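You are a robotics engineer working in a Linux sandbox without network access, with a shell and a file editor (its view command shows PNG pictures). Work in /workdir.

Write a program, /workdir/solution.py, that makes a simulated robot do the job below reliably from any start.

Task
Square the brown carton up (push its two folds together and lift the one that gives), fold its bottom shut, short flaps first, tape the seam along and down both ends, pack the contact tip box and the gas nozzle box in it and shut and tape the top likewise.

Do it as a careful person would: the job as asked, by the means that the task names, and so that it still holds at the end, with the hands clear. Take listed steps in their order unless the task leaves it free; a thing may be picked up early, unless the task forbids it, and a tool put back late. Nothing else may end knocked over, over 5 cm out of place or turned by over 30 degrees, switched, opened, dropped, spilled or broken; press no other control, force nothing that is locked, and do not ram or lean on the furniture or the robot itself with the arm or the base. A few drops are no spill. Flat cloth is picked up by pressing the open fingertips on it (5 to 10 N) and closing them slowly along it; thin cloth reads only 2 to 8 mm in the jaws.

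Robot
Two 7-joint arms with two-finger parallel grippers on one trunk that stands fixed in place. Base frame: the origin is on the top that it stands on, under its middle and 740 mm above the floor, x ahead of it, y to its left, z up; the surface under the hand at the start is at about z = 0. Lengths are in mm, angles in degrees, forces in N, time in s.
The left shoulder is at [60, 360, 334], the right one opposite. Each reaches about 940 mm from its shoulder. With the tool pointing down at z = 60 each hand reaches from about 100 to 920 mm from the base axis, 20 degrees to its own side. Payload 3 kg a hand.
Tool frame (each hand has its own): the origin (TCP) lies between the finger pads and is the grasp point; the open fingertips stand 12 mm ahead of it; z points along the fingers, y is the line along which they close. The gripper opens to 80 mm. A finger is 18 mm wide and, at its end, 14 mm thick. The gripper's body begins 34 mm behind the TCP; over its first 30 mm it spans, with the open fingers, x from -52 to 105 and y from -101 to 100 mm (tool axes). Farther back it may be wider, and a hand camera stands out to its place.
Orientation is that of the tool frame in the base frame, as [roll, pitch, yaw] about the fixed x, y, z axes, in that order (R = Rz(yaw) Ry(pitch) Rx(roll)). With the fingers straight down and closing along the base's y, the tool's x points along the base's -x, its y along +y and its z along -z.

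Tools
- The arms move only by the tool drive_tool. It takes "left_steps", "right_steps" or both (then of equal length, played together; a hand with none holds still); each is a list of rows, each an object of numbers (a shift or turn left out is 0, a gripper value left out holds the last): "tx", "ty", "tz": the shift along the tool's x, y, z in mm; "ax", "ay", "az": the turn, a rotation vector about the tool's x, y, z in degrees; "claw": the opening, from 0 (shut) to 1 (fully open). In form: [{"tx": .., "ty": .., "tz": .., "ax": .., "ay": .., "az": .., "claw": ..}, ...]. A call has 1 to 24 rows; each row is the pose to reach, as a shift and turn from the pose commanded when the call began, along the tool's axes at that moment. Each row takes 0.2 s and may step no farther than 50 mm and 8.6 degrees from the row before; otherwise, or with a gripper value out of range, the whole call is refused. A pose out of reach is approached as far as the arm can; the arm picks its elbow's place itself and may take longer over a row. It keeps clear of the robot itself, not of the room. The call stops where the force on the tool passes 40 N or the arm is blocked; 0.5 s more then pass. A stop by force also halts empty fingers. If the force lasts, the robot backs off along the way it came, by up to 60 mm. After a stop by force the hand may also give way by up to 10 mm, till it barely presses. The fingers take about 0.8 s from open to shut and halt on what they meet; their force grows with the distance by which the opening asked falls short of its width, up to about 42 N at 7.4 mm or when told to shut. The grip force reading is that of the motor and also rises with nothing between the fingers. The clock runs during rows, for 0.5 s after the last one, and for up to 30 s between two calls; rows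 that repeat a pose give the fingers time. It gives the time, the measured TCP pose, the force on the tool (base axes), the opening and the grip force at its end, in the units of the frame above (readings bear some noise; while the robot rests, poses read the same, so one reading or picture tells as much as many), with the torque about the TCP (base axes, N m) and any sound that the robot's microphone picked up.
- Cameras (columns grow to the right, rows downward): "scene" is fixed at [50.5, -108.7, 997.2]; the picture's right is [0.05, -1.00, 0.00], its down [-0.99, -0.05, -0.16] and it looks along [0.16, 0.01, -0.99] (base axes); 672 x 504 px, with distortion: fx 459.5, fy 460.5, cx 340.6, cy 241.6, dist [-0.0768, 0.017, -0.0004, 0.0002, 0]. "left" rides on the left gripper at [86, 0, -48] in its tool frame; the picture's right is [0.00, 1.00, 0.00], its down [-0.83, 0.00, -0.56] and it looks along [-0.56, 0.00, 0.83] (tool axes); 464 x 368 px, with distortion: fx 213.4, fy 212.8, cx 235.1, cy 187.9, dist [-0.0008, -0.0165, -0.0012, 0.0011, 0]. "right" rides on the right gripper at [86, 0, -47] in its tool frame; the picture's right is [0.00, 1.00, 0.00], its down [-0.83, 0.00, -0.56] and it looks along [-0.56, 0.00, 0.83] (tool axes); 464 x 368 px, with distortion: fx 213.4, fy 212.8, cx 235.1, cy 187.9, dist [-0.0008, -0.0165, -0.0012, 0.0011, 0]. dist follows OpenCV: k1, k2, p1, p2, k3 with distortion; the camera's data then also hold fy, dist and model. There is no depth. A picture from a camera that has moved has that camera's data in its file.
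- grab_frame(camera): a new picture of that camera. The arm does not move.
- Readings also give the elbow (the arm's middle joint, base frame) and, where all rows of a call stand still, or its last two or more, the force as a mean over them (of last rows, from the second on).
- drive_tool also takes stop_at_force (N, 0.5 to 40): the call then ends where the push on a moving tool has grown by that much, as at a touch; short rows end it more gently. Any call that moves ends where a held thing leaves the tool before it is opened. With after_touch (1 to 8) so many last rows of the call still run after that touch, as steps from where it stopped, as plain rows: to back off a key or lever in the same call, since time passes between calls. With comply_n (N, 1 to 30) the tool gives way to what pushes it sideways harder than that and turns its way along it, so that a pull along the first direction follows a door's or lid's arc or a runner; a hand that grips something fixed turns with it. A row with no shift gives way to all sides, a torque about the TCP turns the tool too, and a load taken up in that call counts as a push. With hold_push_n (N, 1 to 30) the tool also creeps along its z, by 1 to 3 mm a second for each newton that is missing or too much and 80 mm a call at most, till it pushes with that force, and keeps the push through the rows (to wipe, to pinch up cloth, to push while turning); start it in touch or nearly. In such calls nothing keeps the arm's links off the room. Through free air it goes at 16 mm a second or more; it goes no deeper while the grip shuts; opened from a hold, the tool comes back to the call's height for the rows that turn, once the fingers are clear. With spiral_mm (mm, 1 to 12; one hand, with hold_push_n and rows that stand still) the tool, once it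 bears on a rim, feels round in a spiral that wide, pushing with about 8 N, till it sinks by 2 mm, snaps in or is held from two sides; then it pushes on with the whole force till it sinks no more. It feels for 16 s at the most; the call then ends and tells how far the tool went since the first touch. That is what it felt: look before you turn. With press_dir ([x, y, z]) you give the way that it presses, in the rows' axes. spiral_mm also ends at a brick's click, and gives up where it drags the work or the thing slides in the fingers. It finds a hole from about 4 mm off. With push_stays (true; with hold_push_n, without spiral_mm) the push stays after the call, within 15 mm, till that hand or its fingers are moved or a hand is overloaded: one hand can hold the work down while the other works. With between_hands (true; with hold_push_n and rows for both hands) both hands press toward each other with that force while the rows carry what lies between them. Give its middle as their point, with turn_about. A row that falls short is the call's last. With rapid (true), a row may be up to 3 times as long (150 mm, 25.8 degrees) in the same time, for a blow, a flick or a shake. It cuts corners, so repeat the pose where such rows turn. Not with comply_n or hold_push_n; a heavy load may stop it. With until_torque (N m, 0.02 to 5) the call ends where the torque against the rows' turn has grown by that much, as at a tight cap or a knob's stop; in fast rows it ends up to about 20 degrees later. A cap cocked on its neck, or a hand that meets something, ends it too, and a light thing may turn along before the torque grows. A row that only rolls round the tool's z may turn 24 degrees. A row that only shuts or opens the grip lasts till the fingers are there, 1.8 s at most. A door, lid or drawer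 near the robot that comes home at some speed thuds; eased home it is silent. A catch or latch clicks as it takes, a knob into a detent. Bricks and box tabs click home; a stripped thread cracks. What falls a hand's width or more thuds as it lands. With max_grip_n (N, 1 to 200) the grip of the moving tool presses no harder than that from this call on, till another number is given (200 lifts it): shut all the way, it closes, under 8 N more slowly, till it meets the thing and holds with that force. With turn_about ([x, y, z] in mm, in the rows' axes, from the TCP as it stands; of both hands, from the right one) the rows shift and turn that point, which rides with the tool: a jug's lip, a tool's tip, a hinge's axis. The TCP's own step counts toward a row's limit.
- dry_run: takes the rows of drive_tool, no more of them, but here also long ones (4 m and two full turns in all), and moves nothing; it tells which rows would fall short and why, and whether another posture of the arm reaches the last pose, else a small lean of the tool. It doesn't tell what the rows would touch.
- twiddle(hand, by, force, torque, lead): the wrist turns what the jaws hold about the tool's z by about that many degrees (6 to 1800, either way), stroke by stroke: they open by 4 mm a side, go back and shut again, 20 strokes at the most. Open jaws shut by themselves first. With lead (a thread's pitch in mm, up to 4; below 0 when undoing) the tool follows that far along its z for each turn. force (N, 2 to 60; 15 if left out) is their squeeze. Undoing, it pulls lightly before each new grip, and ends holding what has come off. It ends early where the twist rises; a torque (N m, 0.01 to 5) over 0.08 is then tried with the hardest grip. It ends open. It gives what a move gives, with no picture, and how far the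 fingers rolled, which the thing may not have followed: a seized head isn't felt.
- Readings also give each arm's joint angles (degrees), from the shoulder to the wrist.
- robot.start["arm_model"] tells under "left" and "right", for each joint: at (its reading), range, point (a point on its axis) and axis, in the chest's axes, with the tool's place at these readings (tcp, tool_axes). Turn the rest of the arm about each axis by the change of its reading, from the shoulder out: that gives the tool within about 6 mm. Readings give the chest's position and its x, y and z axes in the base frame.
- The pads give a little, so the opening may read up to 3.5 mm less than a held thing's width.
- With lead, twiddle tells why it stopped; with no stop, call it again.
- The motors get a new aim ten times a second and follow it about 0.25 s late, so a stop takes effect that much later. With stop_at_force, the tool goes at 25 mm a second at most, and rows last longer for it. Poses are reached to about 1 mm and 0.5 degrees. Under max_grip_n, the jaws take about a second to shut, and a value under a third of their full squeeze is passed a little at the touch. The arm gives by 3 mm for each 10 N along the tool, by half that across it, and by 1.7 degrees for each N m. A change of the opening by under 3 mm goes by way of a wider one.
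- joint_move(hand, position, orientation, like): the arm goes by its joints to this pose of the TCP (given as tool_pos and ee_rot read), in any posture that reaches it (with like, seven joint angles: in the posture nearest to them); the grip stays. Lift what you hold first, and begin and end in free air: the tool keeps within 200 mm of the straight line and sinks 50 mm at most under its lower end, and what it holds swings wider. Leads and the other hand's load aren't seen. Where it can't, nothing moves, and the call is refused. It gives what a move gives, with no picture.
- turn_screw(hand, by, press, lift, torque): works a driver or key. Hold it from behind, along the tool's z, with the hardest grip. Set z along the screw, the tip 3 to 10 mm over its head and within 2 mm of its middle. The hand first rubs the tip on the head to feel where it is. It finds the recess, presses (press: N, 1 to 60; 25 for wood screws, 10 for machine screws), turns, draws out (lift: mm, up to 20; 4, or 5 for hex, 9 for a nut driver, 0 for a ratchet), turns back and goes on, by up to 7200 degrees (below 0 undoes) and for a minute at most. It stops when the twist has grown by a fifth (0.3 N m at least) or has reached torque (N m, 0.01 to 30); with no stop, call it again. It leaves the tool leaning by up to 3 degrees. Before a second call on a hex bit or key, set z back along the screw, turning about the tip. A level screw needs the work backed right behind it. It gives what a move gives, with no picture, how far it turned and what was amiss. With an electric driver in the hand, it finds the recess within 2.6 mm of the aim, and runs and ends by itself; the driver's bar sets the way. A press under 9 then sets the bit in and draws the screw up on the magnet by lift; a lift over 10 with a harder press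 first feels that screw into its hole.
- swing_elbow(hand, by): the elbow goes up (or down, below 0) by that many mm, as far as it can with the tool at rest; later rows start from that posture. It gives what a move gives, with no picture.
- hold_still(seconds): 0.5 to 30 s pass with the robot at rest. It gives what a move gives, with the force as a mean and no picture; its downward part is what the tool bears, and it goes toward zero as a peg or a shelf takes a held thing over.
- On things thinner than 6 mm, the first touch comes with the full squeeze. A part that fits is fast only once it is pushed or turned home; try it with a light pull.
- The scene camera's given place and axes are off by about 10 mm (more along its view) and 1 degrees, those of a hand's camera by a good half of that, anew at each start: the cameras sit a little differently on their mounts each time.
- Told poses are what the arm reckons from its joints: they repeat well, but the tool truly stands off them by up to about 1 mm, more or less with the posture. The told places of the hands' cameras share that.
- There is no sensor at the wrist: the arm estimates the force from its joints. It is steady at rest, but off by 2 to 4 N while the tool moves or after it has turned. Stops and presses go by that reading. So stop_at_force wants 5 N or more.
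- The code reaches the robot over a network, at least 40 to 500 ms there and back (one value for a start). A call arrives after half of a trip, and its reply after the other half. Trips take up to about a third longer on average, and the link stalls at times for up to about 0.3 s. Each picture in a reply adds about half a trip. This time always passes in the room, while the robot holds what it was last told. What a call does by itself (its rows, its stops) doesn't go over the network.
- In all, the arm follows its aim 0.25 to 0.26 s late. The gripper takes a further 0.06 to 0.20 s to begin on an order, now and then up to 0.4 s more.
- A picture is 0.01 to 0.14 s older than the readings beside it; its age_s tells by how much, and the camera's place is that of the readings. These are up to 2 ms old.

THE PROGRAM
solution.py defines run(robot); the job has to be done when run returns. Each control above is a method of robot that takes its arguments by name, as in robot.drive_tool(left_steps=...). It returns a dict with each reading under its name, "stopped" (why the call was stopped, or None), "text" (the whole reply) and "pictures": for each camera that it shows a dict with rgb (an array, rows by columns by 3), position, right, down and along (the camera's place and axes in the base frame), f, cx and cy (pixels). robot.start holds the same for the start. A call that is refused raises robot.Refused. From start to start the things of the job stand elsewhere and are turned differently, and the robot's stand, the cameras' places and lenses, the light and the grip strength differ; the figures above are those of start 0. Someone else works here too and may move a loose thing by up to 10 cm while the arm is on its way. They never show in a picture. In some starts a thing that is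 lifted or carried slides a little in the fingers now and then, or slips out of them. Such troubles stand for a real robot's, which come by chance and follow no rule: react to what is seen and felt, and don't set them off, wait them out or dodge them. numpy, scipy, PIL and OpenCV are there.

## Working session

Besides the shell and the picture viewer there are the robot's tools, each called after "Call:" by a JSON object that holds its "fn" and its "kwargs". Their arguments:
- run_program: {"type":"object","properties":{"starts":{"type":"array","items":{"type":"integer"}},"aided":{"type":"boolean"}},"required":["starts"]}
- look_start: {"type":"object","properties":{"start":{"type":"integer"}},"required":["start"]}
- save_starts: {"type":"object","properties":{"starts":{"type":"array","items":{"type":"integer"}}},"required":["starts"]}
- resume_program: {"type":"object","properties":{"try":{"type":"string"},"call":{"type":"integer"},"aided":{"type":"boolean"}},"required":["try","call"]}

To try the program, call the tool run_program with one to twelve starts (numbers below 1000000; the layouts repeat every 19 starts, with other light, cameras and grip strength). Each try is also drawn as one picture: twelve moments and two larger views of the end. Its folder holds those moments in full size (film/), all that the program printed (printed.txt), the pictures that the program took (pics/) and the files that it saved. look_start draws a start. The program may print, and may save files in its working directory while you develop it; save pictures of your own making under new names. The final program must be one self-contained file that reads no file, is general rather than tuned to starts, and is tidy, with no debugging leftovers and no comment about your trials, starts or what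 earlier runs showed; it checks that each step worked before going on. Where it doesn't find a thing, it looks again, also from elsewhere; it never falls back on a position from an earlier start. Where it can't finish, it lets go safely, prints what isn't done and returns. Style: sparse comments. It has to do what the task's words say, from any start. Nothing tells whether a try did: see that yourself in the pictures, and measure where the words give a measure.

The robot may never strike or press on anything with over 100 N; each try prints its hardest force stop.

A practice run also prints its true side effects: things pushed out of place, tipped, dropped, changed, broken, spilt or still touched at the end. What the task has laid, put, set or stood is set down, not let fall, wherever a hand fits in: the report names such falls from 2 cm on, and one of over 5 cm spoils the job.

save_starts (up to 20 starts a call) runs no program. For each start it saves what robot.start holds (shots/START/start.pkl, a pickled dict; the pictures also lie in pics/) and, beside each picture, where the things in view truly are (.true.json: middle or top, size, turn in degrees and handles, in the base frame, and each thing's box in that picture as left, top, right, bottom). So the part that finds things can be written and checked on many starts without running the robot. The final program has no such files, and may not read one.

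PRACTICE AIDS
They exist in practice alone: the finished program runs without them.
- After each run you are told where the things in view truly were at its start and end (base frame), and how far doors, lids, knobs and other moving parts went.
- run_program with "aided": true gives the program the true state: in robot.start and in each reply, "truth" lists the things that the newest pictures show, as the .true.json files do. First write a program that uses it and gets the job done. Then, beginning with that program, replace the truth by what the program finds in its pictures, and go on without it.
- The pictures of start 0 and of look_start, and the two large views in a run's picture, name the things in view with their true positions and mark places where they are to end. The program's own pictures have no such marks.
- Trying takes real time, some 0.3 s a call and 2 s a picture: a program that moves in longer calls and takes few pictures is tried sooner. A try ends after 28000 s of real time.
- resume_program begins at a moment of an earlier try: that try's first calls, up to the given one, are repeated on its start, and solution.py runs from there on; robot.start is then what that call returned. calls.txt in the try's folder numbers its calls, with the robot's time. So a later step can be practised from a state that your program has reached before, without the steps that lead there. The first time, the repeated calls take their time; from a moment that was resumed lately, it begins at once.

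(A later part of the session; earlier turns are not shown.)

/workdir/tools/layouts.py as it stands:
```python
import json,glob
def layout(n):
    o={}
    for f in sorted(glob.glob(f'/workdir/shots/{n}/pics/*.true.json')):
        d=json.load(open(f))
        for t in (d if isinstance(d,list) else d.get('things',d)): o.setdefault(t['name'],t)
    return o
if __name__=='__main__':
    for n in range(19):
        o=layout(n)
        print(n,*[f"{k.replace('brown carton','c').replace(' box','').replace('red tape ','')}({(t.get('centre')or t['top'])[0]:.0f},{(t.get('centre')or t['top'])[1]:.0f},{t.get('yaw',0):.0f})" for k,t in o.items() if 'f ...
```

```bash
cd /workdir; cat src/a_motion.py src/b_arms.py
```

```text
import numpy as np
import cv2
from scipy.optimize import least_squares
from scipy.spatial.transform import Rotation

inv = np.linalg.inv
ARMS = ('left', 'right')
SIDE = {'left': 1, 'right': -1}
OTHER = {'left': 'right', 'right': 'left'}


class Trouble(Exception):
    pass


# ---------------------------------------------------------------- poses

def tr(x=0, y=0, z=0):
    T = np.eye(4)
    T[:3, 3] = x if np.ndim(x) else (x, y, z)
    return T


def rot(vec):
    T = np.eye(4)
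    T[:3, :3] = Rotation.from_rotvec(vec, degrees=True).as_matrix()
    return T


def rx(a):
    return rot([a, 0, 0])


def ry(a):
    return rot([0, a, 0])


def rz(a):
    return rot([0, 0, a])


def sin(a):
    return np.sin(np.radians(a))


def cos(a):
    return np.cos(np.radians(a))


def wrap(a, period=360):
    return (a + period / 2) % period - period / 2


def heading(T):
    return np.degrees(np.arctan2(T[1, 0], T[0, 0]))


def place(x, y, yaw):
    return tr(x, y, 0) @ rz(yaw)


def carry(T, points):
    return np.asarray(points, float) @ T[:3, :3].T + T[:3, 3]


def down(p, yaw, tilt=0, at=(0, 0, 0)):
    """Fingers down, camera facing yaw, hand leaning that way by tilt, tool point `at` on p."""
    return tr(p) @ rz(yaw) @ ry(180 + tilt) @ tr(-np.array(at, float))


def turn_of(T):
    return Rotation.from_matrix(T[:3, :3]).as_rotvec(degrees=True)


def gap(A, B):
    return np.linalg.norm(A[:3, 3] - B[:3, 3]), np.linalg.norm(turn_of(inv(A) @ B))


def mix(A, B, s):
    T = A @ rot(turn_of(inv(A) @ B) * s)
    T[:3, 3] = A[:3, 3] + (B[:3, 3] - A[:3, 3]) * s
    return T


def listed(w):
    return w if isinstance(w, list) else [w]


def rows_of(ways, step, turn):
    """Cuts the arms' waypoint lists into synchronous rows; the first waypoint is left out."""
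    n = max(map(len, ways.values()))
    ways = {a: w + w[-1:] * (n - len(w)) for a, w in ways.items()}
    rows = {a: [] for a in ways}
    for i in range(n - 1):
        gaps = [gap(w[i], w[i + 1]) for w in ways.values()]
        m = 1 + int(max(max(d / step, t / turn) for d, t in gaps) - 1e-6)
        for a, w in ways.items():
            rows[a] += [mix(w[i], w[i + 1], k / m) for k in range(1, m + 1)]
    return rows


# ---------------------------------------------------------------- kinematics

LOW = np.array([-164, -99, -164, 6, -164, -33, -209.])
HIGH = np.array([164, 99, 164, 174, 164, 179, 119.])
REST = np.array([-5, -15, 0, 125, 0, 70, -5.])
LINKS = ((0, 334, 0), (0, 0, -1), (0, 316, 1), (82.5, 0, 1), (-82.5, 384, -1), (0, 0, 1), (88, 0, 1))
FLANGE = tr(0, 0, 207) @ rz(180)


def shoulder(arm):
    return np.array([60, 360 * SIDE[arm], 334.])


def senses(arm):
    m = -SIDE[arm]
    return np.array([m, 1, m, -1, m, -1, m])


def frames(arm, Q):
    """The seven joint frames and the tool frame, for any stack of joint readings."""
    q = np.radians(Q) * senses(arm) + [0, 0, 0, 0, 0, np.pi, 0]
    T, out = tr(60, 360 * SIDE[arm], 0), []
    for i, (a, d, sa) in enumerate(LINKS):
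        c, s, ca = np.cos(q[..., i]), np.sin(q[..., i]), 1 - abs(sa)
        A = np.zeros(q.shape[:-1] + (4, 4))
        A[..., 0, 0], A[..., 0, 1], A[..., 0, 3] = c, -s, a
        A[..., 1, 0], A[..., 1, 1], A[..., 1, 2], A[..., 1, 3] = s * ca, c * ca, -sa, -d * sa
        A[..., 2, 0], A[..., 2, 1], A[..., 2, 2], A[..., 2, 3] = s * sa, c * sa, ca, d * ca
        A[..., 3, 3] = 1
        T = T @ A
        out.append(T)
    return np.stack(out + [T @ FLANGE], -3)


def postures(arm, T, step=6):
    """All joint solutions for a tool pose, sampled over the last joint."""
    m = -SIDE[arm]
    t = np.radians(np.arange(LOW[6] + 3, HIGH[6], step) * m)
    z7 = T[:3, 2]
    x6 = np.outer(np.sin(t), T[:3, 1]) - np.outer(np.cos(t), T[:3, 0])
    D = shoulder(arm) - (T[:3, 3] - 207 * z7 - 88 * x6)
    upper, fore = np.hypot(316, 82.5), np.hypot(384, 82.5)
    out = []
    with np.errstate(invalid='ignore', divide='ignore'):
        inner = np.arccos((upper ** 2 + fore ** 2 - (D * D).sum(1)) / (2 * upper * fore))
        q4 = np.pi + np.arctan2(82.5, 316) + np.arctan2(82.5, 384) - inner
        c4, s4 = np.cos(q4)[:, None], np.sin(q4)[:, None]
        u, w = 82.5 - 82.5 * c4 + 316 * s4, 384 + 316 * c4 + 82.5 * s4
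        dx, dy = (D * x6).sum(1), -D @ z7
        for wrist in (1, -1):
            q6 = np.arctan2(dx, dy) + wrist * np.arccos(-w[:, 0] / np.hypot(dx, dy))
            c6, s6 = np.cos(q6)[:, None], np.sin(q6)[:, None]
            z5, x5 = s6 * x6 - c6 * z7, c6 * x6 + s6 * z7
            x4 = (D + w * z5) / u
            q5 = np.arctan2(-(x4 * np.cross(z5, x5)).sum(1), (x4 * x5).sum(1))
            z3, x3 = c4 * z5 - s4 * x4, c4 * x4 + s4 * z5
            for lean in (1, -1):
                q1 = np.arctan2(lean * z3[:, 1], lean * z3[:, 0])
                q2 = lean * np.arccos(np.clip(z3[:, 2], -1, 1))
                z2 = np.stack([-np.sin(q1), np.cos(q1), 0 * q1], 1)
                q3 = np.arctan2((x3 * z2).sum(1), (x3 * np.cross(z2, z3)).sum(1))
                j6 = (1.5 * np.pi - q6) % (2 * np.pi) - np.pi / 2
                out.append(np.degrees(np.stack([q1 * m, q2, q3 * m, q4, q5 * m, j6, t * m], 1)))
    Q = np.concatenate(out)
    return Q[((Q >= LOW) & (Q <= HIGH)).all(1)]


def track(arm, Q, path):
    """How the joints follow a tool path from each posture in Q: (postures, rows, 7)."""
    Q, out = np.array(Q, float, ndmin=2), []
    for T in path:
        for _ in range(2):
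            F = frames(arm, Q)
            axes = F[:, :7, :3, 2] * senses(arm)[:, None]
            Jt = np.concatenate([np.cross(axes, F[:, 7:, :3, 3] - F[:, :7, :3, 3]) / 1000, axes], -1)
            miss = Rotation.from_matrix(T[:3, :3] @ np.swapaxes(F[:, 7, :3, :3], 1, 2)).as_rotvec()
            e = np.c_[(T[:3, 3] - F[:, 7, :3, 3]) / 1000, miss]
            step = Jt @ np.linalg.solve(np.swapaxes(Jt, 1, 2) @ Jt + 1e-5 * np.eye(6), e[..., None])
            Q = Q + np.degrees(step[..., 0])
        out.append(Q)
    return np.stack(out, 1)


def leeway(Q):
    return np.minimum(Q - LOW, HIGH - Q).min(-1)


# Spheres on the links: frame, centre, radius. From WRIST on they ride with the tool; from HAND on they are the gripper.
BALLS = np.array(
    [(2, 0, 0, -230, 62), (2, 0, 0, -160, 62), (2, 0, 0, -90, 62), (2, 30, 20, -30, 62), (3, 0, 0, -40, 60),
     (3, 0, 0, 40, 60), (3, -60, 60, 10, 60), (4, 0, 0, -280, 60), (4, 0, 10, -220, 58), (4, 0, 55, -165, 40),
     (4, 0, 80, -110, 36), (4, 0, 90, -55, 38), (4, 0, 75, 0, 52), (5, 0, 0, 0, 52), (5, 45, 0, 5, 50),
     (6, 0, 0, -36, 48), (6, 0, 0, 10, 50), (6, 0, 0, 60, 46), (7, 0, 0, -112, 42), (7, -58, 0, -124, 30)]
    + [(7, 0, y, -62, 31) for y in (-72, -36, 0, 36, 72)]
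    + [(7, -38, 0, -62, 21), (7, 90, 0, -58, 20), (7, 55, 0, -84, 14), (7, 0, 47, -6, 18), (7, 0, -47, -6, 18)], float)
FORE, WRIST, HAND = 7, 15, 18
STUMP = np.array([(0, 0, 0, -284, 90), (0, 0, 0, -224, 82), (0, 0, 0, -150, 70), (0, 0, -32, -80, 64), (0, 0, -72, 0, 62),
                  (1, 0, 0, 72, 62), (1, 0, -80, 32, 62)], float)


def balls(arm, Q, load=(), table=BALLS):
    B = np.vstack([table] + [(7, *b) for b in load])
    frame, centre = B[:, 0].astype(int), np.c_[B[:, 1:4], np.ones(len(B))]
    if arm == 'left':
        centre[np.arange(len(B)), 1 + frame % 2] *= np.where(frame < 7, -1, 1)
    return np.einsum('...ij,...j->...i', frames(arm, Q)[..., frame, :3, :], centre), B[:, 4]


def to_segment(C, a, b):
    a = np.array(a, float)
    d = np.array(b) - a
    t = np.clip((C - a) @ d / (d @ d + 1e-9), 0, 1)
    return np.linalg.norm(C - a - t[..., None] * d, axis=-1)


def to_box(C, T, half):
    q = np.abs((C - T[:3, 3]) @ T[:3, :3]) - half
    return np.linalg.norm(np.maximum(q, 0), axis=-1) + np.minimum(q.max(-1), 0)


def apart(C, R, D, S):
    """Least distance between two sets of spheres."""
    d2 = (C * C).sum(-1)[..., :, None] + (D * D).sum(-1)[..., None, :] - 2 * C @ np.swapaxes(D, -1, -2)
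    return (np.sqrt(np.maximum(d2, 0)) - R[:, None] - S).min((-1, -2))
# ---------------------------------------------------------------- moving

POSTS = (((0, 0, 0), (0, 0, 40), 55), ((-100, 0, 98), (45, 0, 98), 30), ((0, 0, 0), (-170, 0, 1000), 30),
         ((-15, 360, 20), (60, 360, 20), 100), ((-15, -360, 20), (60, -360, 20), 100))


class Arms:
    """Plans and makes the moves. `room` and `things` are the boxes to keep clear of."""

    def __init__(self, robot):
        self.robot, self.now = robot, robot.start
        self.aim = {a: self.pose(a) for a in ARMS}
        self.load, self.shunned = {a: [] for a in ARMS}, {a: [] for a in ARMS}
        self.room, self.things, self.target = {}, {}, None
        self.bounds = np.array([[-300, -700], [740, 700.]])
        self.rng = np.random.default_rng(0)

    def pose(self, arm):
        T = tr(self.now[arm + '_tool_pos'])
        T[:3, :3] = Rotation.from_euler('xyz', self.now[arm + '_ee_rot'], degrees=True).as_matrix()
        return T

    def joints(self, arm):
        return np.array(self.now[arm + '_joint angles'], float)

    def force(self, arm):
        return np.array(self.now[arm + '_ft_force'], float)

    def width(self, arm):
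        return self.now[arm + '_grip_width']

    def lag(self, arm):
        """How far the tool is held back from its aim (base axes)."""
        return self.pose(arm)[:3, 3] - self.aim[arm][:3, 3]

    def clearance(self, arm, Q, working=False, other=True):
        """Least distance to everything else; a working hand may touch the table and its target."""
        C, R = balls(arm, Q, self.load[arm])
        n = HAND if working else len(R)
        d = np.minimum(C[..., :2] - self.bounds[0], self.bounds[1] - C[..., :2]).min(-1)
        for a, b, radius in POSTS:
            d = np.minimum(d, to_segment(C, a, b) - radius)
        for box in self.room.values():
            d = np.minimum(d, to_box(C, *box))
        d[..., :n] = np.minimum(d[..., :n], C[..., :n, 2])
        for name, boxes in self.things.items():
            m = WRIST if working and name == self.target else len(R)
            for box in boxes:
                d[..., :m] = np.minimum(d[..., :m], to_box(C[..., :m, :], *box) + 20 * (np.arange(m) >= n))
        d = np.minimum((d - R).min(-1), apart(C[..., 13:, :], R[13:], C[..., :3, :], R[:3]))
        d = np.minimum(d, apart(C[..., 9:, :], R[9:], *balls(arm, Q, table=STUMP)) - 18)
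        q = self.joints(OTHER[arm])
        d = np.minimum(d, apart(C, R, *balls(OTHER[arm], q, table=STUMP)) - 22)
        return np.minimum(d, apart(C, R, *balls(OTHER[arm], q, self.load[OTHER[arm]])) - 8) if other else d

    def merit(self, arm, P, other):
        """Worst of joint leeway (degrees) and clearance (in 2 mm) along tracked paths."""
        jump = np.abs(np.diff(P, axis=1, prepend=P[:, :1])).max((1, 2))
        return np.minimum(np.minimum(leeway(P).min(1), 35 - jump), self.clearance(arm, P, True, other).min(1) / 2)

    def options(self, arm, path, other):
        """Joint paths along a tool path, the best first."""
        Q = postures(arm, path[0])
        if len(Q):
            Q = Q[(leeway(Q) > 1) & (self.clearance(arm, Q, True, other) > -20)]
        q = self.joints(arm)
        d, t = gap(self.aim[arm], path[0])
        if d < 400 and t < 120:
            lead = track(arm, q, rows_of({arm: [self.aim[arm], path[0]]}, 30, 8)[arm])
            if leeway(lead).min() > 1:
                Q = np.vstack([Q, lead[:, -1]])
        if not len(Q):
            return np.zeros(0), np.zeros((0, len(path), 7))
        P = track(arm, Q, path)
        miss = np.abs(frames(arm, P)[..., 7, :3, 3] - np.array(path)[:, :3, 3]).max((1, 2))
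        merit = np.where(miss < 3, self.merit(arm, P, other), -50)
        value = np.minimum(merit, 12 + merit / 10) - np.abs(P[:, 0] - q).max(1) / 90 * np.clip(merit / 12, 0, 1)
        for bad in self.shunned[arm]:
            value -= 8 * (np.abs(P[:, 0] - bad).max(1) < 25)
        order = np.argsort(-value)[:40]
        return value[order] + 1, P[order]

    def choose(self, ways):
        """The postures from which the arms can best follow these ways together, and their worth."""
        rows = rows_of({a: w[:1] + w for a, w in ways.items()}, 30, 9)
        found = {a: self.options(a, rows[a], len(ways) == 1) for a in ways}
        if not all(len(v) for v, _ in found.values()):
            return -99, None
        if len(ways) == 1:
            (arm, (value, P)), = found.items()
            return value[0], {arm: P[0]}
        (lv, LP), (rv, RP) = found['left'], found['right']
        (LC, LR), (RC, RR) = balls('left', LP, self.load['left']), balls('right', RP, self.load['right'])
        best = (-99, 0, 0)
        for i in range(len(lv)):
            if lv[i] + 3 < best[0]:
                break
            room = np.minimum(apart(LC[i, :, :WRIST], LR[:WRIST], RC, RR),
                              apart(LC[i], LR, RC[:, :, :WRIST], RR[:WRIST])).min(1) / 2
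            value = np.minimum(np.minimum(rv, lv[i]), room) + (np.minimum(rv, 14) + min(lv[i], 14)) / 10
            best = max(best, (value.max(), i, value.argmax()))
        return best[0] - 1, {'left': LP[best[1]], 'right': RP[best[2]]}

    def free(self, arm, A, B, ends):
        """What share of each straight joint move from A to B stays clear; less is asked near the two ends."""
        A, B = np.broadcast_arrays(np.array(A, ndmin=2), np.array(B, ndmin=2))
        n = int(np.abs(A - B).max() / 5) + 1
        share, live = np.zeros(len(A)), np.arange(len(A))
        for first in range(1, n + 1, 4):
            s = np.arange(first, min(first + 4, n + 1)) / n
            L = A[live, None] + (B - A)[live, None] * s[:, None]
            need = np.full(L.shape[:2], 30.)
            for q, have in ends:
                need = np.minimum(need, have - 3 + np.abs(L - q).max(-1) / 3)
            count = np.cumprod(self.clearance(arm, L) >= need, 1).sum(1)
            share[live] = (first - 1 + count) / n
            live = live[count == len(s)]
            if not len(live):
                break
        return share

    def exits(self, arm, q, ends):
        """Clear ways out of a posture on which the tool rises and draws away from its shoulder."""
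        T, found = frames(arm, q)[7], []
        out = (T[:3, 3] - shoulder(arm)) * [1, 1, 0]
        out /= np.linalg.norm(out)
        for way in ((0, 0, 1), out + (0, 0, 1), out + (0, 0, .3), (1, 0, .4), -T[:3, 2]):
            P = np.vstack([q, track(arm, q, [tr(np.array(way) * d) @ T for d in range(25, 201, 25)])[0, 1::2]])
            n = np.cumprod((self.free(arm, P[:-1], P[1:], ends) == 1) & (leeway(P[1:]) > 3)).sum()
            found += [list(P[:k + 1]) for k in range(1, n + 1)]
        return found

    def route(self, arm, goal):
        """Joint waypoints to the goal, from two random trees that grow toward each other."""
        start = self.joints(arm)
        ends = [(q, self.clearance(arm, q)) for q in (start, goal)]
        if self.free(arm, start, goal, ends)[0] == 1:
            return [start, goal]
        weight = np.array([1, 1.5, 1, 1.5, .5, .5, .3])
        trees = [[[q]] + self.exits(arm, q, ends) for q in (start, goal)]
        for spread in (0, 20, 30, 30, 40, 40, 50, 50, 60, 60, 70, 70, 70):
            for tree in trees if spread else ():
                roots = [tree[i * (i % 4 > 0)] for i in self.rng.integers(len(tree), size=120)]
                A = np.array([r[-1] for r in roots])
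                B = A + (REST - A) * self.rng.uniform(-1, 1, (len(A), 1)).clip(0) * [.6, 1, 1, 1, 1, 1, .2]
                B = np.clip(B + self.rng.uniform(-1, 1, A.shape) * spread / weight.clip(.6), LOW + 8, HIGH - 8)
                share = self.free(arm, A, B, ends)
                tree += [r + [a + (b - a) * s] for r, a, b, s in zip(roots, A, B, share) if s > .3]
            tips = [np.array([r[-1] for r in tree]) for tree in trees]
            cost = [np.array([np.linalg.norm(np.diff(r, axis=0) * weight, axis=1).sum() for r in t]) for t in trees]
            total = (cost[0][:, None] + cost[1]) * 15 / max(spread, 15)
            total += np.linalg.norm((tips[0][:, None] - tips[1]) * weight, axis=-1)
            total *= self.rng.uniform(1, 1 + spread / 50, total.shape)
            I, J = np.unravel_index(np.argsort(total, axis=None)[:300], total.shape)
            ok = self.free(arm, tips[0][I], tips[1][J], ends) == 1
            if ok.any():
                way, short = trees[0][I[ok.argmax()]] + trees[1][J[ok.argmax()]][::-1], [start]
                while len(way) > 1:
                    seen = self.free(arm, way[0], way[1:], ends) == 1
                    way = way[1 + max(np.flatnonzero(seen), default=0):]
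                    short.append(way[0])
                return short
        return None

    def swing(self, arm, A, B):
        """One straight joint move, in pieces if the robot will not take it whole; False if it ends elsewhere."""
        span = np.abs(B - A).max()
        P = frames(arm, A + (B - A) * np.linspace(0, 1, 12)[:, None])[:, 7]
        p = P[:, :3, 3]
        if to_segment(p, p[0], p[-1]).max() < 150 and min(p[0, 2], p[-1, 2]) - p[:, 2].min() < 35:
            angles = Rotation.from_matrix(P[-1, :3, :3]).as_euler('xyz', degrees=True)
            try:
                self.now = self.robot.joint_move(hand=arm, position=p[-1].tolist(), orientation=angles.tolist(),
                                                 like=B.tolist())
                self.aim[arm] = P[-1] if gap(P[-1], self.pose(arm))[0] < 4 else self.pose(arm)
                span = 0
            except self.robot.Refused:
                if span < 30:
                    self.drive(**{arm: list(P[2::3])})
                    span = 0
        if span:
            return self.swing(arm, A, (A + B) / 2) and self.swing(arm, self.joints(arm), B)
        if self.now['stopped']:
            raise Trouble(f'the {arm} arm ran into something')
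        return np.abs(self.joints(arm) - B).max() < 15

    def reach(self, arm, goal):
        """Takes the arm to a posture through free air."""
        for _ in range(4):
            if np.abs(self.joints(arm) - goal).max() < 1:
                return True
            way = self.route(arm, goal)
            if way is None:
                return False
            if all(self.swing(arm, self.joints(arm), B) for B in way[1:]):
                return True
        return False

    def enter(self, goals):
        """Takes the arms to these postures, the one with more room first; a posture that fails is shunned."""
        for arm in sorted(goals, key=lambda a: -self.clearance(a, goals[a])):
            other = OTHER[arm]
            blocked = self.clearance(arm, goals[arm]) < min(20, self.clearance(arm, goals[arm], other=False))
            if blocked and np.abs(self.joints(other) - goals.get(other, REST)).max() > 15 or not self.reach(arm, goals[arm]):
                if not (self.reach(other, REST) and self.reach(arm, goals[arm]) and self.reach(other, goals.get(other, REST))):
                    self.shunned[arm].append(goals[arm])
                    return False
        return True

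    def select(self, write, variants, enough=11):
        """The variant of a script that the arms follow best, its worth and their joint paths.

        A script is a list of stages, each the arguments of a drive or a check to call; the first gives the start."""
        found = [(None, -99, None)]
        for variant in variants:
            script = write(*variant)
            ways = {a: [script[0][a]] for a in ARMS if a in script[0]}
            for stage in script[1:]:
                if not callable(stage):
                    parts = {a: listed(stage.get(a, w[-1])) for a, w in ways.items()}
                    for a, part in parts.items():
                        ways[a] += part + part[-1:] * (max(map(len, parts.values())) - len(part))
            found.append((variant, *self.choose(ways)))
            if found[-1][1] > enough:
                break
        return max(found, key=lambda f: f[1])

    def perform(self, write, variants, enough=11):
        """Plays the best variant, written anew after each check; None if a check or a drive fails."""
        for _ in range(4):
            variant, worth, plan = self.select(write, variants, enough)
            if worth < -2:
                raise Trouble('the arms cannot follow the planned move')
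            script = write(*variant)
            if 'claw' in script[0]:
                self.drive(claw=script[0]['claw'], **{a: self.aim[a] for a in plan})
            if self.enter({a: P[0] for a, P in plan.items()}):
                break
        else:
            raise Trouble('no free way for the arms')
        self.shunned = {a: [] for a in ARMS}
        for i in range(1, len(script)):
            if not (script[i]() if callable(script[i]) else self.drive(**script[i])):
                if not callable(script[i]) and not self.now['stopped']:
                    self.shunned = {a: [plan[a][0]] if a in plan else [] for a in ARMS}
                return None
            if callable(script[i]):
                script = write(*variant)
        return variant

    def drive(self, step=40, turn=8, claw=None, dwell=0, **more):
        """Drives left= and/or right= through their waypoints; False if stopped on the way."""
        ways = {a: more.pop(a) for a in ARMS if a in more}
        rows = rows_of({a: [self.aim[a]] + listed(w) for a, w in ways.items()}, step, turn)
        rows = {a: r + r[-1:] * dwell for a, r in rows.items()}
        for i in range(0, max(map(len, rows.values())), 24):
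            steps = {}
            for a, r in rows.items():
                moves = [inv(self.aim[a]) @ T for T in r[i:i + 24]]
                grip = {} if claw is None else {'claw': (claw[a] if isinstance(claw, dict) else claw) / 80}
                steps[a + '_steps'] = [dict(zip(('tx', 'ty', 'tz', 'ax', 'ay', 'az'),
                                                np.r_[D[:3, 3], turn_of(D)].tolist()), **grip) for D in moves]
            self.now = self.robot.drive_tool(**steps, **more)
            for a, r in rows.items():
                self.aim[a] = r[i:i + 24][-1]
            if self.now['stopped'] or any(gap(self.pose(a), self.aim[a])[0] > 20 for a in rows):
                self.aim.update({a: self.pose(a) for a in rows})
                return 'stop_at_force' in more
        return True

    def grip(self, arm, width, **more):
        self.drive(claw=width, **{arm: self.aim[arm]}, **more)
        return self.width(arm)
```

```bash
cd /workdir; cat src/d_eyes.py tools/dev.py
```

```text
# ---------------------------------------------------------------- finding things

CARTON, GUN = 'brown carton', 'red tape gun'
BOXES = ('contact tip box', 'gas nozzle box')
SIZE = {BOXES[0]: (70, 45, 28), BOXES[1]: (90, 35, 35), GUN: (307, 125, 58), CARTON: (340, 233, 13)}
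GUN_PARTS = [(33, 7, 106, 106, 56), (-88, -18, 130, 24, 44), (115, -35, 80, 56, 54)]
RIM = {'bottom up': 162, 'upright': 94}


def outline(name):
    return np.array([(x, y, 0) for x in (-1, -.5, 0, .5, 1) for y in (-1, 0, 1)]) * SIZE[name] / 2


class Eyes(Arms):
    def __init__(self, robot):
        super().__init__(robot)
        self.at, self.stance, self.flaps, self.bottom = {}, 'flat', np.zeros(4), 0
        self.work = place(300, 80, 90)

    def note(self, name, pose):
        size = SIZE[name]
        if name == CARTON and self.stance != 'flat':
            size = (208, 233, 148) if self.stance == 'lying' else (208, 148, RIM[self.stance] + 71 * cos(self.flaps.min()))
        self.at[name] = pose
        parts = GUN_PARTS if name == GUN else [(0, 0, *size)]
        self.things[name] = [(pose @ tr(x, y, size[2] / 2), np.array(size) / 2) for x, y, *size in parts]

    def obstacles(self, but):
        """Points on the bench that belong to something else."""
        ring = np.c_[cos(np.arange(0, 360, 20)), sin(np.arange(0, 360, 20)), np.zeros(18)]
        points = [ring * 52] + [shoulder(a) * [1, 1, 0] + ring * 85 for a in ARMS] + [self.clutter]
        return np.vstack(points + [carry(self.at[n], outline(n)) for n in self.things if n != but])

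    def on_bench(self, p, margin):
        return p[0] < self.edge - margin

    def view_script(self, arm, turn, far):
        T = self.at[CARTON]
        high = {'flat': 230, 'lying': 300, 'bottom up': 340, 'upright': 290}[self.stance]
        return [{arm: tr(T[:3, 3]) @ rz(SIDE[arm] * turn) @ down([far, 0, high], 180, -10), 'claw': 80}]

    def watch(self):
        """Looks at the carton from both sides."""
        for arm in sorted(ARMS, key=lambda a: np.linalg.norm(self.aim[a][:2, 3] - self.at[CARTON][:2, 3])):
            self.perform(self.view_script, [(arm, turn, far) for turn, far in ((60, 220), (45, 220), (75, 200), (45, 280))], 6)
        if not self.spot(CARTON, 'scene', *ARMS):
            self.search(CARTON)
"""dev harness: loads src/*.py into one namespace, adds logging and truth"""
import sys,glob,os,time,threading,pickle
for _f in sorted(glob.glob('/workdir/src/[a-z]_*.py')): exec(compile(open(_f).read(),_f,'exec'))
np.set_printoptions(precision=1,suppress=True,linewidth=200)
def guard(sec):
    def bite(): print('WATCHDOG',flush=True);os._exit(3)
    t=threading.Timer(sec,bite);t.daemon=True;t.start()
def log(s,arms,tag=''):
    r=s.now
    for a in arms:
        print(f"{r['time']:.0f} {tag}{a[0]} p{np.round(r[a+'_tool_pos']).astype(int)} lag{s.lag(a)} {gap(s.pose(a),s.aim[a])[1]:.1f}d F{np.round(s.force(a)).astype(int)} w{s.width(a):.0f} q{np.round(s.joints(a)).astype(int)}",(r['stopped'] or '')[:95],*[f'{k}:{v}' for k,v in r.items() if not k.startswith(('left','right','chest','time','text','stop','truth','pictures'))])
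def patch():
    d0=Arms.drive;s0=Arms.swing;c0=Arms.select
    def drive(s,*a,**k):
        ok=d0(s,*a,**k);log(s,[x for x in ARMS if x in k],'' if ok else 'FAIL ');return ok
    def swing(s,arm,A,B):
        n=s.now;ok=s0(s,arm,A,B)
        if not ok:log(s,[arm],f'swing want{B.round()} ')
        return ok
    def select(s,write,v,*a):
        t=time.time();r=c0(s,write,v,*a);P=r[2]
        if write.__name__ not in('view_script','<lambda>'):print(' >',write.__name__,[x for x in r[0] or() if not isinstance(x,(np.ndarray,list))],'%.0f'%r[1],*([] if P is None else [f"{a[0]}{p[0].round().astype(int)} m{leeway(p).min():.0f} c{s.clearance(a,p,True,len(P)==1).min():.0f}" for a,p in P.items()]),'%.1fs'%(time.time()-t))
        return r
    Arms.drive,Arms.swing,Arms.select=drive,swing,select
class Truth:
    def __init__(s,robot):s.robot=robot;s.t={}
    def __call__(s,*cams,show=True):
        new={}
        for c in cams or('scene',):
            r=s.robot.grab_frame(camera=c)
            new.update({t['name'].replace('brown carton','c').replace(' flap','').replace('bottom','bot'):t for t in r.get('truth',[])})
        s.t=new
        if show:
            o=[f"{n[2:]}={t['now']:.0f}" for n,t in sorted(new.items()) if 'now' in t and(abs(t['now'])>.6) and n not in('c back wall','c right wall')]
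            K=s.K()
            if K is not None:o.append(f"K{K[:3,3].round()} x{K[:3,0].round(2).tolist()} y{K[:3,1].round(2).tolist()}")
            o+=[str(t) for n,t in new.items() if 'tape' in n and 'gun' not in n]
            print('   T:','; '.join(o))
        return new
    def K(s):
        """square carton's frame (centre of the walls) from the parts in view"""
        M={'c':(0,0,-72),'c back wall':(0,0,72),'c left wall':(-102,0,0),'c right wall':(102,0,0)};A=[];B=[]
        for n,p in M.items():
            if n in s.t:A.append(p);B.append(s.t[n]['centre'])
        for w,p in(('front',(0,45.5,-72)),('back',(0,45.5,72)),('left',(-102,41.5,0)),('right',(102,41.5,0))):
            for e,k in(('top',1),('bot',-1)):
                if f'c {w} {e}' in s.t:A.append(np.array(p)*[1,k,1]);B.append(s.t[f'c {w} {e}']['pivot'])
        if len(A)<3:return None
        A=np.array(A,float);B=np.array(B,float);R=Rotation.align_vectors(B-B.mean(0),A-A.mean(0))[0].as_matrix()
        T=np.eye(4);T[:3,:3]=R;T[:3,3]=B.mean(0)-R@A.mean(0);return T
class Fake:
    """kinematic stand-in for the robot"""
    class Refused(Exception):pass
    def __init__(s,n=7):
        s.start=pickle.load(open(f'/workdir/shots/{n}/start.pkl','rb'));s.q={a:np.array(s.start[a+'_joint angles'],float) for a in ARMS};s.t=0;s.w={a:80 for a in ARMS}
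        s.T={a:frames(a,s.q[a])[7] for a in ARMS};s.start={**s.start,**s.out()}
    def out(s):
        r={'time':s.t,'stopped':None}
        for a in ARMS:
            T=frames(a,s.q[a])[7];r.update({a+'_tool_pos':T[:3,3],a+'_ee_rot':Rotation.from_matrix(T[:3,:3]).as_euler('xyz',degrees=True),a+'_joint angles':s.q[a],a+'_ft_force':[0,0,0],a+'_grip_width':s.w[a]})
        return r
    def joint_move(s,hand,position,orientation,like):
        s.t+=1.2+np.abs(s.q[hand]-like).max()/45;s.q[hand]=np.array(like);s.T[hand]=frames(hand,s.q[hand])[7];return s.out()
    def drive_tool(s,**k):
        for a in ARMS:
            rows=k.get(a+'_steps')
            if rows:
                path=[s.T[a]@tr(d['tx'],d['ty'],d['tz'])@rot([d['ax'],d['ay'],d['az']]) for d in rows];P=track(a,s.q[a],path)[0]
                if leeway(P).min()<1:print('!!! LIMIT',a,P[leeway(P).argmin()].round())
                s.q[a]=P[-1];s.T[a]=path[-1];n=len(rows)
                if 'claw' in rows[-1]:s.w[a]=rows[-1]['claw']*80
        s.t+=.7+.2*n;return s.out()
    def grab_frame(s,camera):return {}
    def hold_still(s,seconds):return s.out()
def hand_parts(w):
    P={'body':(tr(0,0,-46),[22,101,12]),'body2':(tr(0,0,-82),[30,101,26]),'block':(tr(-40,0,-61),[12,17,19]),'cam':(tr(92,0,-60)@ry(-34),[12,12,12]),
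       'stalk':(tr(57,0,-80)@ry(-25),[32,5,5]),'bump':(tr(-55,0,-126),[30,25,16])}
    for k in range(4):P[f'wrist{k}']=(tr(0,0,-135)@rz(22.5*k),[44,9,25]);P[f'link{k}']=(tr(0,0,-225)@rz(22.5*k),[51,10,65])
    for s in(1,-1):P[f'pad{s}']=(tr(0,s*(w/2+7),2),[9,7,10]);P[f'fin{s}']=(tr(0,s*(w/2+15),-21),[10,11,13])
    return P
def _pts(T,h):
    g=np.stack(np.meshgrid(*[np.linspace(-x,x,int(x/3)+2) for x in h]),-1).reshape(-1,3);return carry(T,g[(np.abs(g)>=np.array(h)-1e-6).any(1)])
def nearest(A,B,n=2):
    o=[]
    for a,(Ta,ha) in A.items():
        p=None
        for b,(Tb,hb) in B.items():
            if np.linalg.norm(Ta[:3,3]-Tb[:3,3])>np.linalg.norm(ha)+np.linalg.norm(hb)+40:continue
            if p is None:p=_pts(Ta,ha)
            o.append((round(float(to_box(p,Tb,np.array(hb)).min())),a,b))
    return sorted(o)[:n]
def hand_at(T,w,skip=()):return {k:(T@A,h) for k,(A,h) in hand_parts(w).items() if not k.startswith(skip)}
def carton_parts(F,short=(0,0),long=(0,0),foot=0):
    """F at long pivots; flaps: +x,-x / +y,-y"""
    P={}
    for k,s in enumerate((1,-1)):
        P[f'swall{s}']=(F@tr(102*s,0,-47.5),[2,72,43.5]);P[f'lwall{s}']=(F@tr(0,72*s,-45.5),[102,2,45.5])
        P[f'sflap{s}']=(F@tr(102*s,0,-4)@ry(-s*short[k])@tr(0,0,35.5),[2,67,35.5]);P[f'lflap{s}']=(F@tr(0,72*s,0)@rx(s*long[k])@tr(0,0,35.5),[100,2,35.5])
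    return P

class Spy:
    def __init__(s,r):s.r=r;s.start=r.start;s.Refused=r.Refused
    def __getattr__(s,n):
        f=getattr(s.r,n)
        def g(**k):
            try:return f(**k)
            except s.Refused as e:print('REFUSED',n,k.get('hand'),np.round(k.get('like',0)),e);raise
        return g
def true_hold(j,t,arm,hold):
    d=t(arm,show=False).get('red tape gun')
    if d is None:print('no gun');return hold
    G=j.pose(arm)@inv(hold);c,h=carry(inv(G),[d['centre'],d['handles'][0]]);v=c-h
    D=tr(c[0],0,c[2])@ry(-np.degrees(np.arctan2(v[2],v[0])));print('  gun slip',c,'%.0f deg'%np.degrees(np.arctan2(v[2],v[0])),h)
    return inv(D)@hold

sys.path.insert(0,'/workdir/tools')
from layouts import layout
GUNS={1:(110,537,165),9:(246,475,180),10:(246,475,180),14:(246,475,180)}
EDGE={1:355,4:355,7:440}
def flat_from(t):
    d=t['brown carton inside'];return place(*d['top'][:2],d['yaw'])@tr(70,39)
def prior(j,n):
    """room and first places from the saved truth"""
    o=layout(n%19)
    for b in BOXES:j.note(b,place(*o[b]['centre'][:2],o[b]['yaw']))
    j.note(CARTON,flat_from(o))
    j.note(GUN,place(*o[GUN]['centre'][:2],o[GUN]['yaw']) if GUN in o else place(*GUNS[n%19]));j.home=j.at[GUN]
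    j.clutter=np.zeros((0,3));j.edge=EDGE.get(n%19,430)
    if n%19 in(0,2,6,8,16):
        L=place(*o['leaflet']['centre'][:2],o['leaflet']['yaw']+90)
        j.room['leaflet']=(L@tr(0,0,128)@ry(36.2),np.array([5,210,160]));j.edge=750
        j.clutter=carry(L,[(x,y,0) for x in(-94,0) for y in range(-210,211,30)]);j.bounds=np.array([[-350,-735],[750,800.]])
    else:
        j.bounds=np.array([[-280,-800],[800,700.]]);j.room['leaflet']=(tr(-230,200,128),np.array([100,220,128]))
    j.work=place(min(300,j.edge-82),110,90)
class Blind(Job):
    """believes its own notes: for the kinematic stand-in"""
    def survey(s):prior(s,s.n)
    def spot(s,name,*c):s.note(name,s.at[name]);return True
    def search(s,name):pass
    def spot_hold(s,arm,name,hold):return hold
    def holding(s,arm):return True
    def settle(s,arm,d):return lambda:True
    def feel(s,*a):return lambda:True
class Aided(Job):
    """perceives through the truth, and keeps the pictures"""
    count=0
    def survey(s):prior(s,s.n)
    def shoot(s,what,cams,**more):
        pics,t={},{}
        for c in cams:
            r=s.robot.grab_frame(camera=c);pics[c]=r['pictures'][c];t.update({x['name']:x for x in r.get('truth',[])})
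        s.count+=1
        pickle.dump(dict(what=what,pics=pics,truth=t,now={k:v for k,v in s.now.items() if k not in('pictures','truth')},at=dict(s.at),stance=s.stance,flaps=s.flaps.copy(),bottom=s.bottom,hold=dict(s.hold),held=dict(s.held),**more),open(f'look{s.count:03d}.pkl','wb'))
        return t
    def spot(s,name,*cams):
        t=s.shoot(name,cams);p=true_pose(t,name,s)
        if p is None:print('   unseen',name);s.note(name,s.at[name]);return True
        s.note(name,p);print('   see',name,s.stance if name==CARTON else'',p[:2,3],'%.1f'%heading(p),s.flaps if name==CARTON else'',*[f"{k[13:]}={v['now']:.0f}" for k,v in t.items() if 'right wall' in k or 'left wall' in k])
        return True
    def search(s,name):s.spot(name,'scene',*ARMS)
    def spot_hold(s,arm,name,hold):
        d=s.shoot('hold',[arm]+(['scene'] if name==GUN else []),arm=arm).get(name)
        if d is None:print('   unseen',name);return hold
        G=s.pose(arm)@inv(hold)
        if name!=GUN:print('   slip',carry(inv(G),d['centre'])-[0,0,SIZE[name][2]/2]);return hold
        c,h=carry(inv(G),[d['centre'],d['handles'][0]]);v=c-h;a=np.degrees(np.arctan2(v[2],v[0]));print('   gun slip',c-[0,0,29],'%.0f deg'%a)
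        return inv(tr(c[0],0,c[2])@ry(-a)@tr(0,0,-29))@hold if abs(c[0])+abs(c[2]-29)+abs(a)>3 else hold
def true_pose(t,name,s):
    if name!=CARTON:return place(*t[name]['centre'][:2],t[name]['yaw']) if name in t else None
    if s.stance=='flat':return flat_from(t) if 'brown carton inside' in t else None
    T=Truth(None);T.t={k.replace('brown carton','c').replace(' flap','').replace('bottom','bot'):v for k,v in t.items()};K=T.K()
    if K is None:return None
    F=place(K[0,3],K[1,3],90+wrap(heading(K)-90,180))
    for k,v in t.items():
        if 'flap' in k and s.stance in RIM:
            p=carry(inv(F),v['pivot'])
            if p[2]>RIM[s.stance]-15:s.flaps[(0 if p[0]>0 else 1) if abs(p[0])>50 else(2 if p[1]>0 else 3)]=v['now']
    return F
def trial(robot,n,first=0,last=99,setup=None,limit=3000):
    if n is None:n=int(os.getcwd().split('start')[-1])
    if not isinstance(robot,Fake):sys.stdout=open('log.txt','w',buffering=1)
    guard(limit);patch();j=(Blind if isinstance(robot,Fake) else Aided)(Spy(robot));j.n=n
    if first:prior(j,n);j.plan_work()
    if setup:setup(j)
    for name,step in j.steps()[first:last]:
        print('=====',name,'%.0f'%j.now['time'],time.strftime('%X'),flush=True)
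        try:step()
        except Exception as e:
            import traceback;traceback.print_exc(file=sys.stdout);print('FAILED',name,repr(e),file=sys.__stdout__);break
    return j

def why(j,arm,P):
    """which ball and row has the least clearance"""
    c=j.clearance(arm,P,True,False);i=c.argmin();C,R=balls(arm,P[i],j.load[arm]);o=[]
    for n,b in list(j.room.items())+[(n,b) for n,bs in j.things.items() for b in bs]:
        d=to_box(C,*b)-R
        if n in j.things:d=d[:HAND]
        o.append((round(d.min()),n,int(d.argmin())))
    o.append((round(apart(C[9:],R[9:],*balls(arm,P[i],table=STUMP))-18),'stump',0))
    o.append((round((C[:HAND,2]-R[:HAND]).min()),'table',0))
    return f'{arm} row {i}/{len(P)} c{c.min():.0f} leeway {leeway(P).min():.0f} {sorted(o)[:2]}'
```

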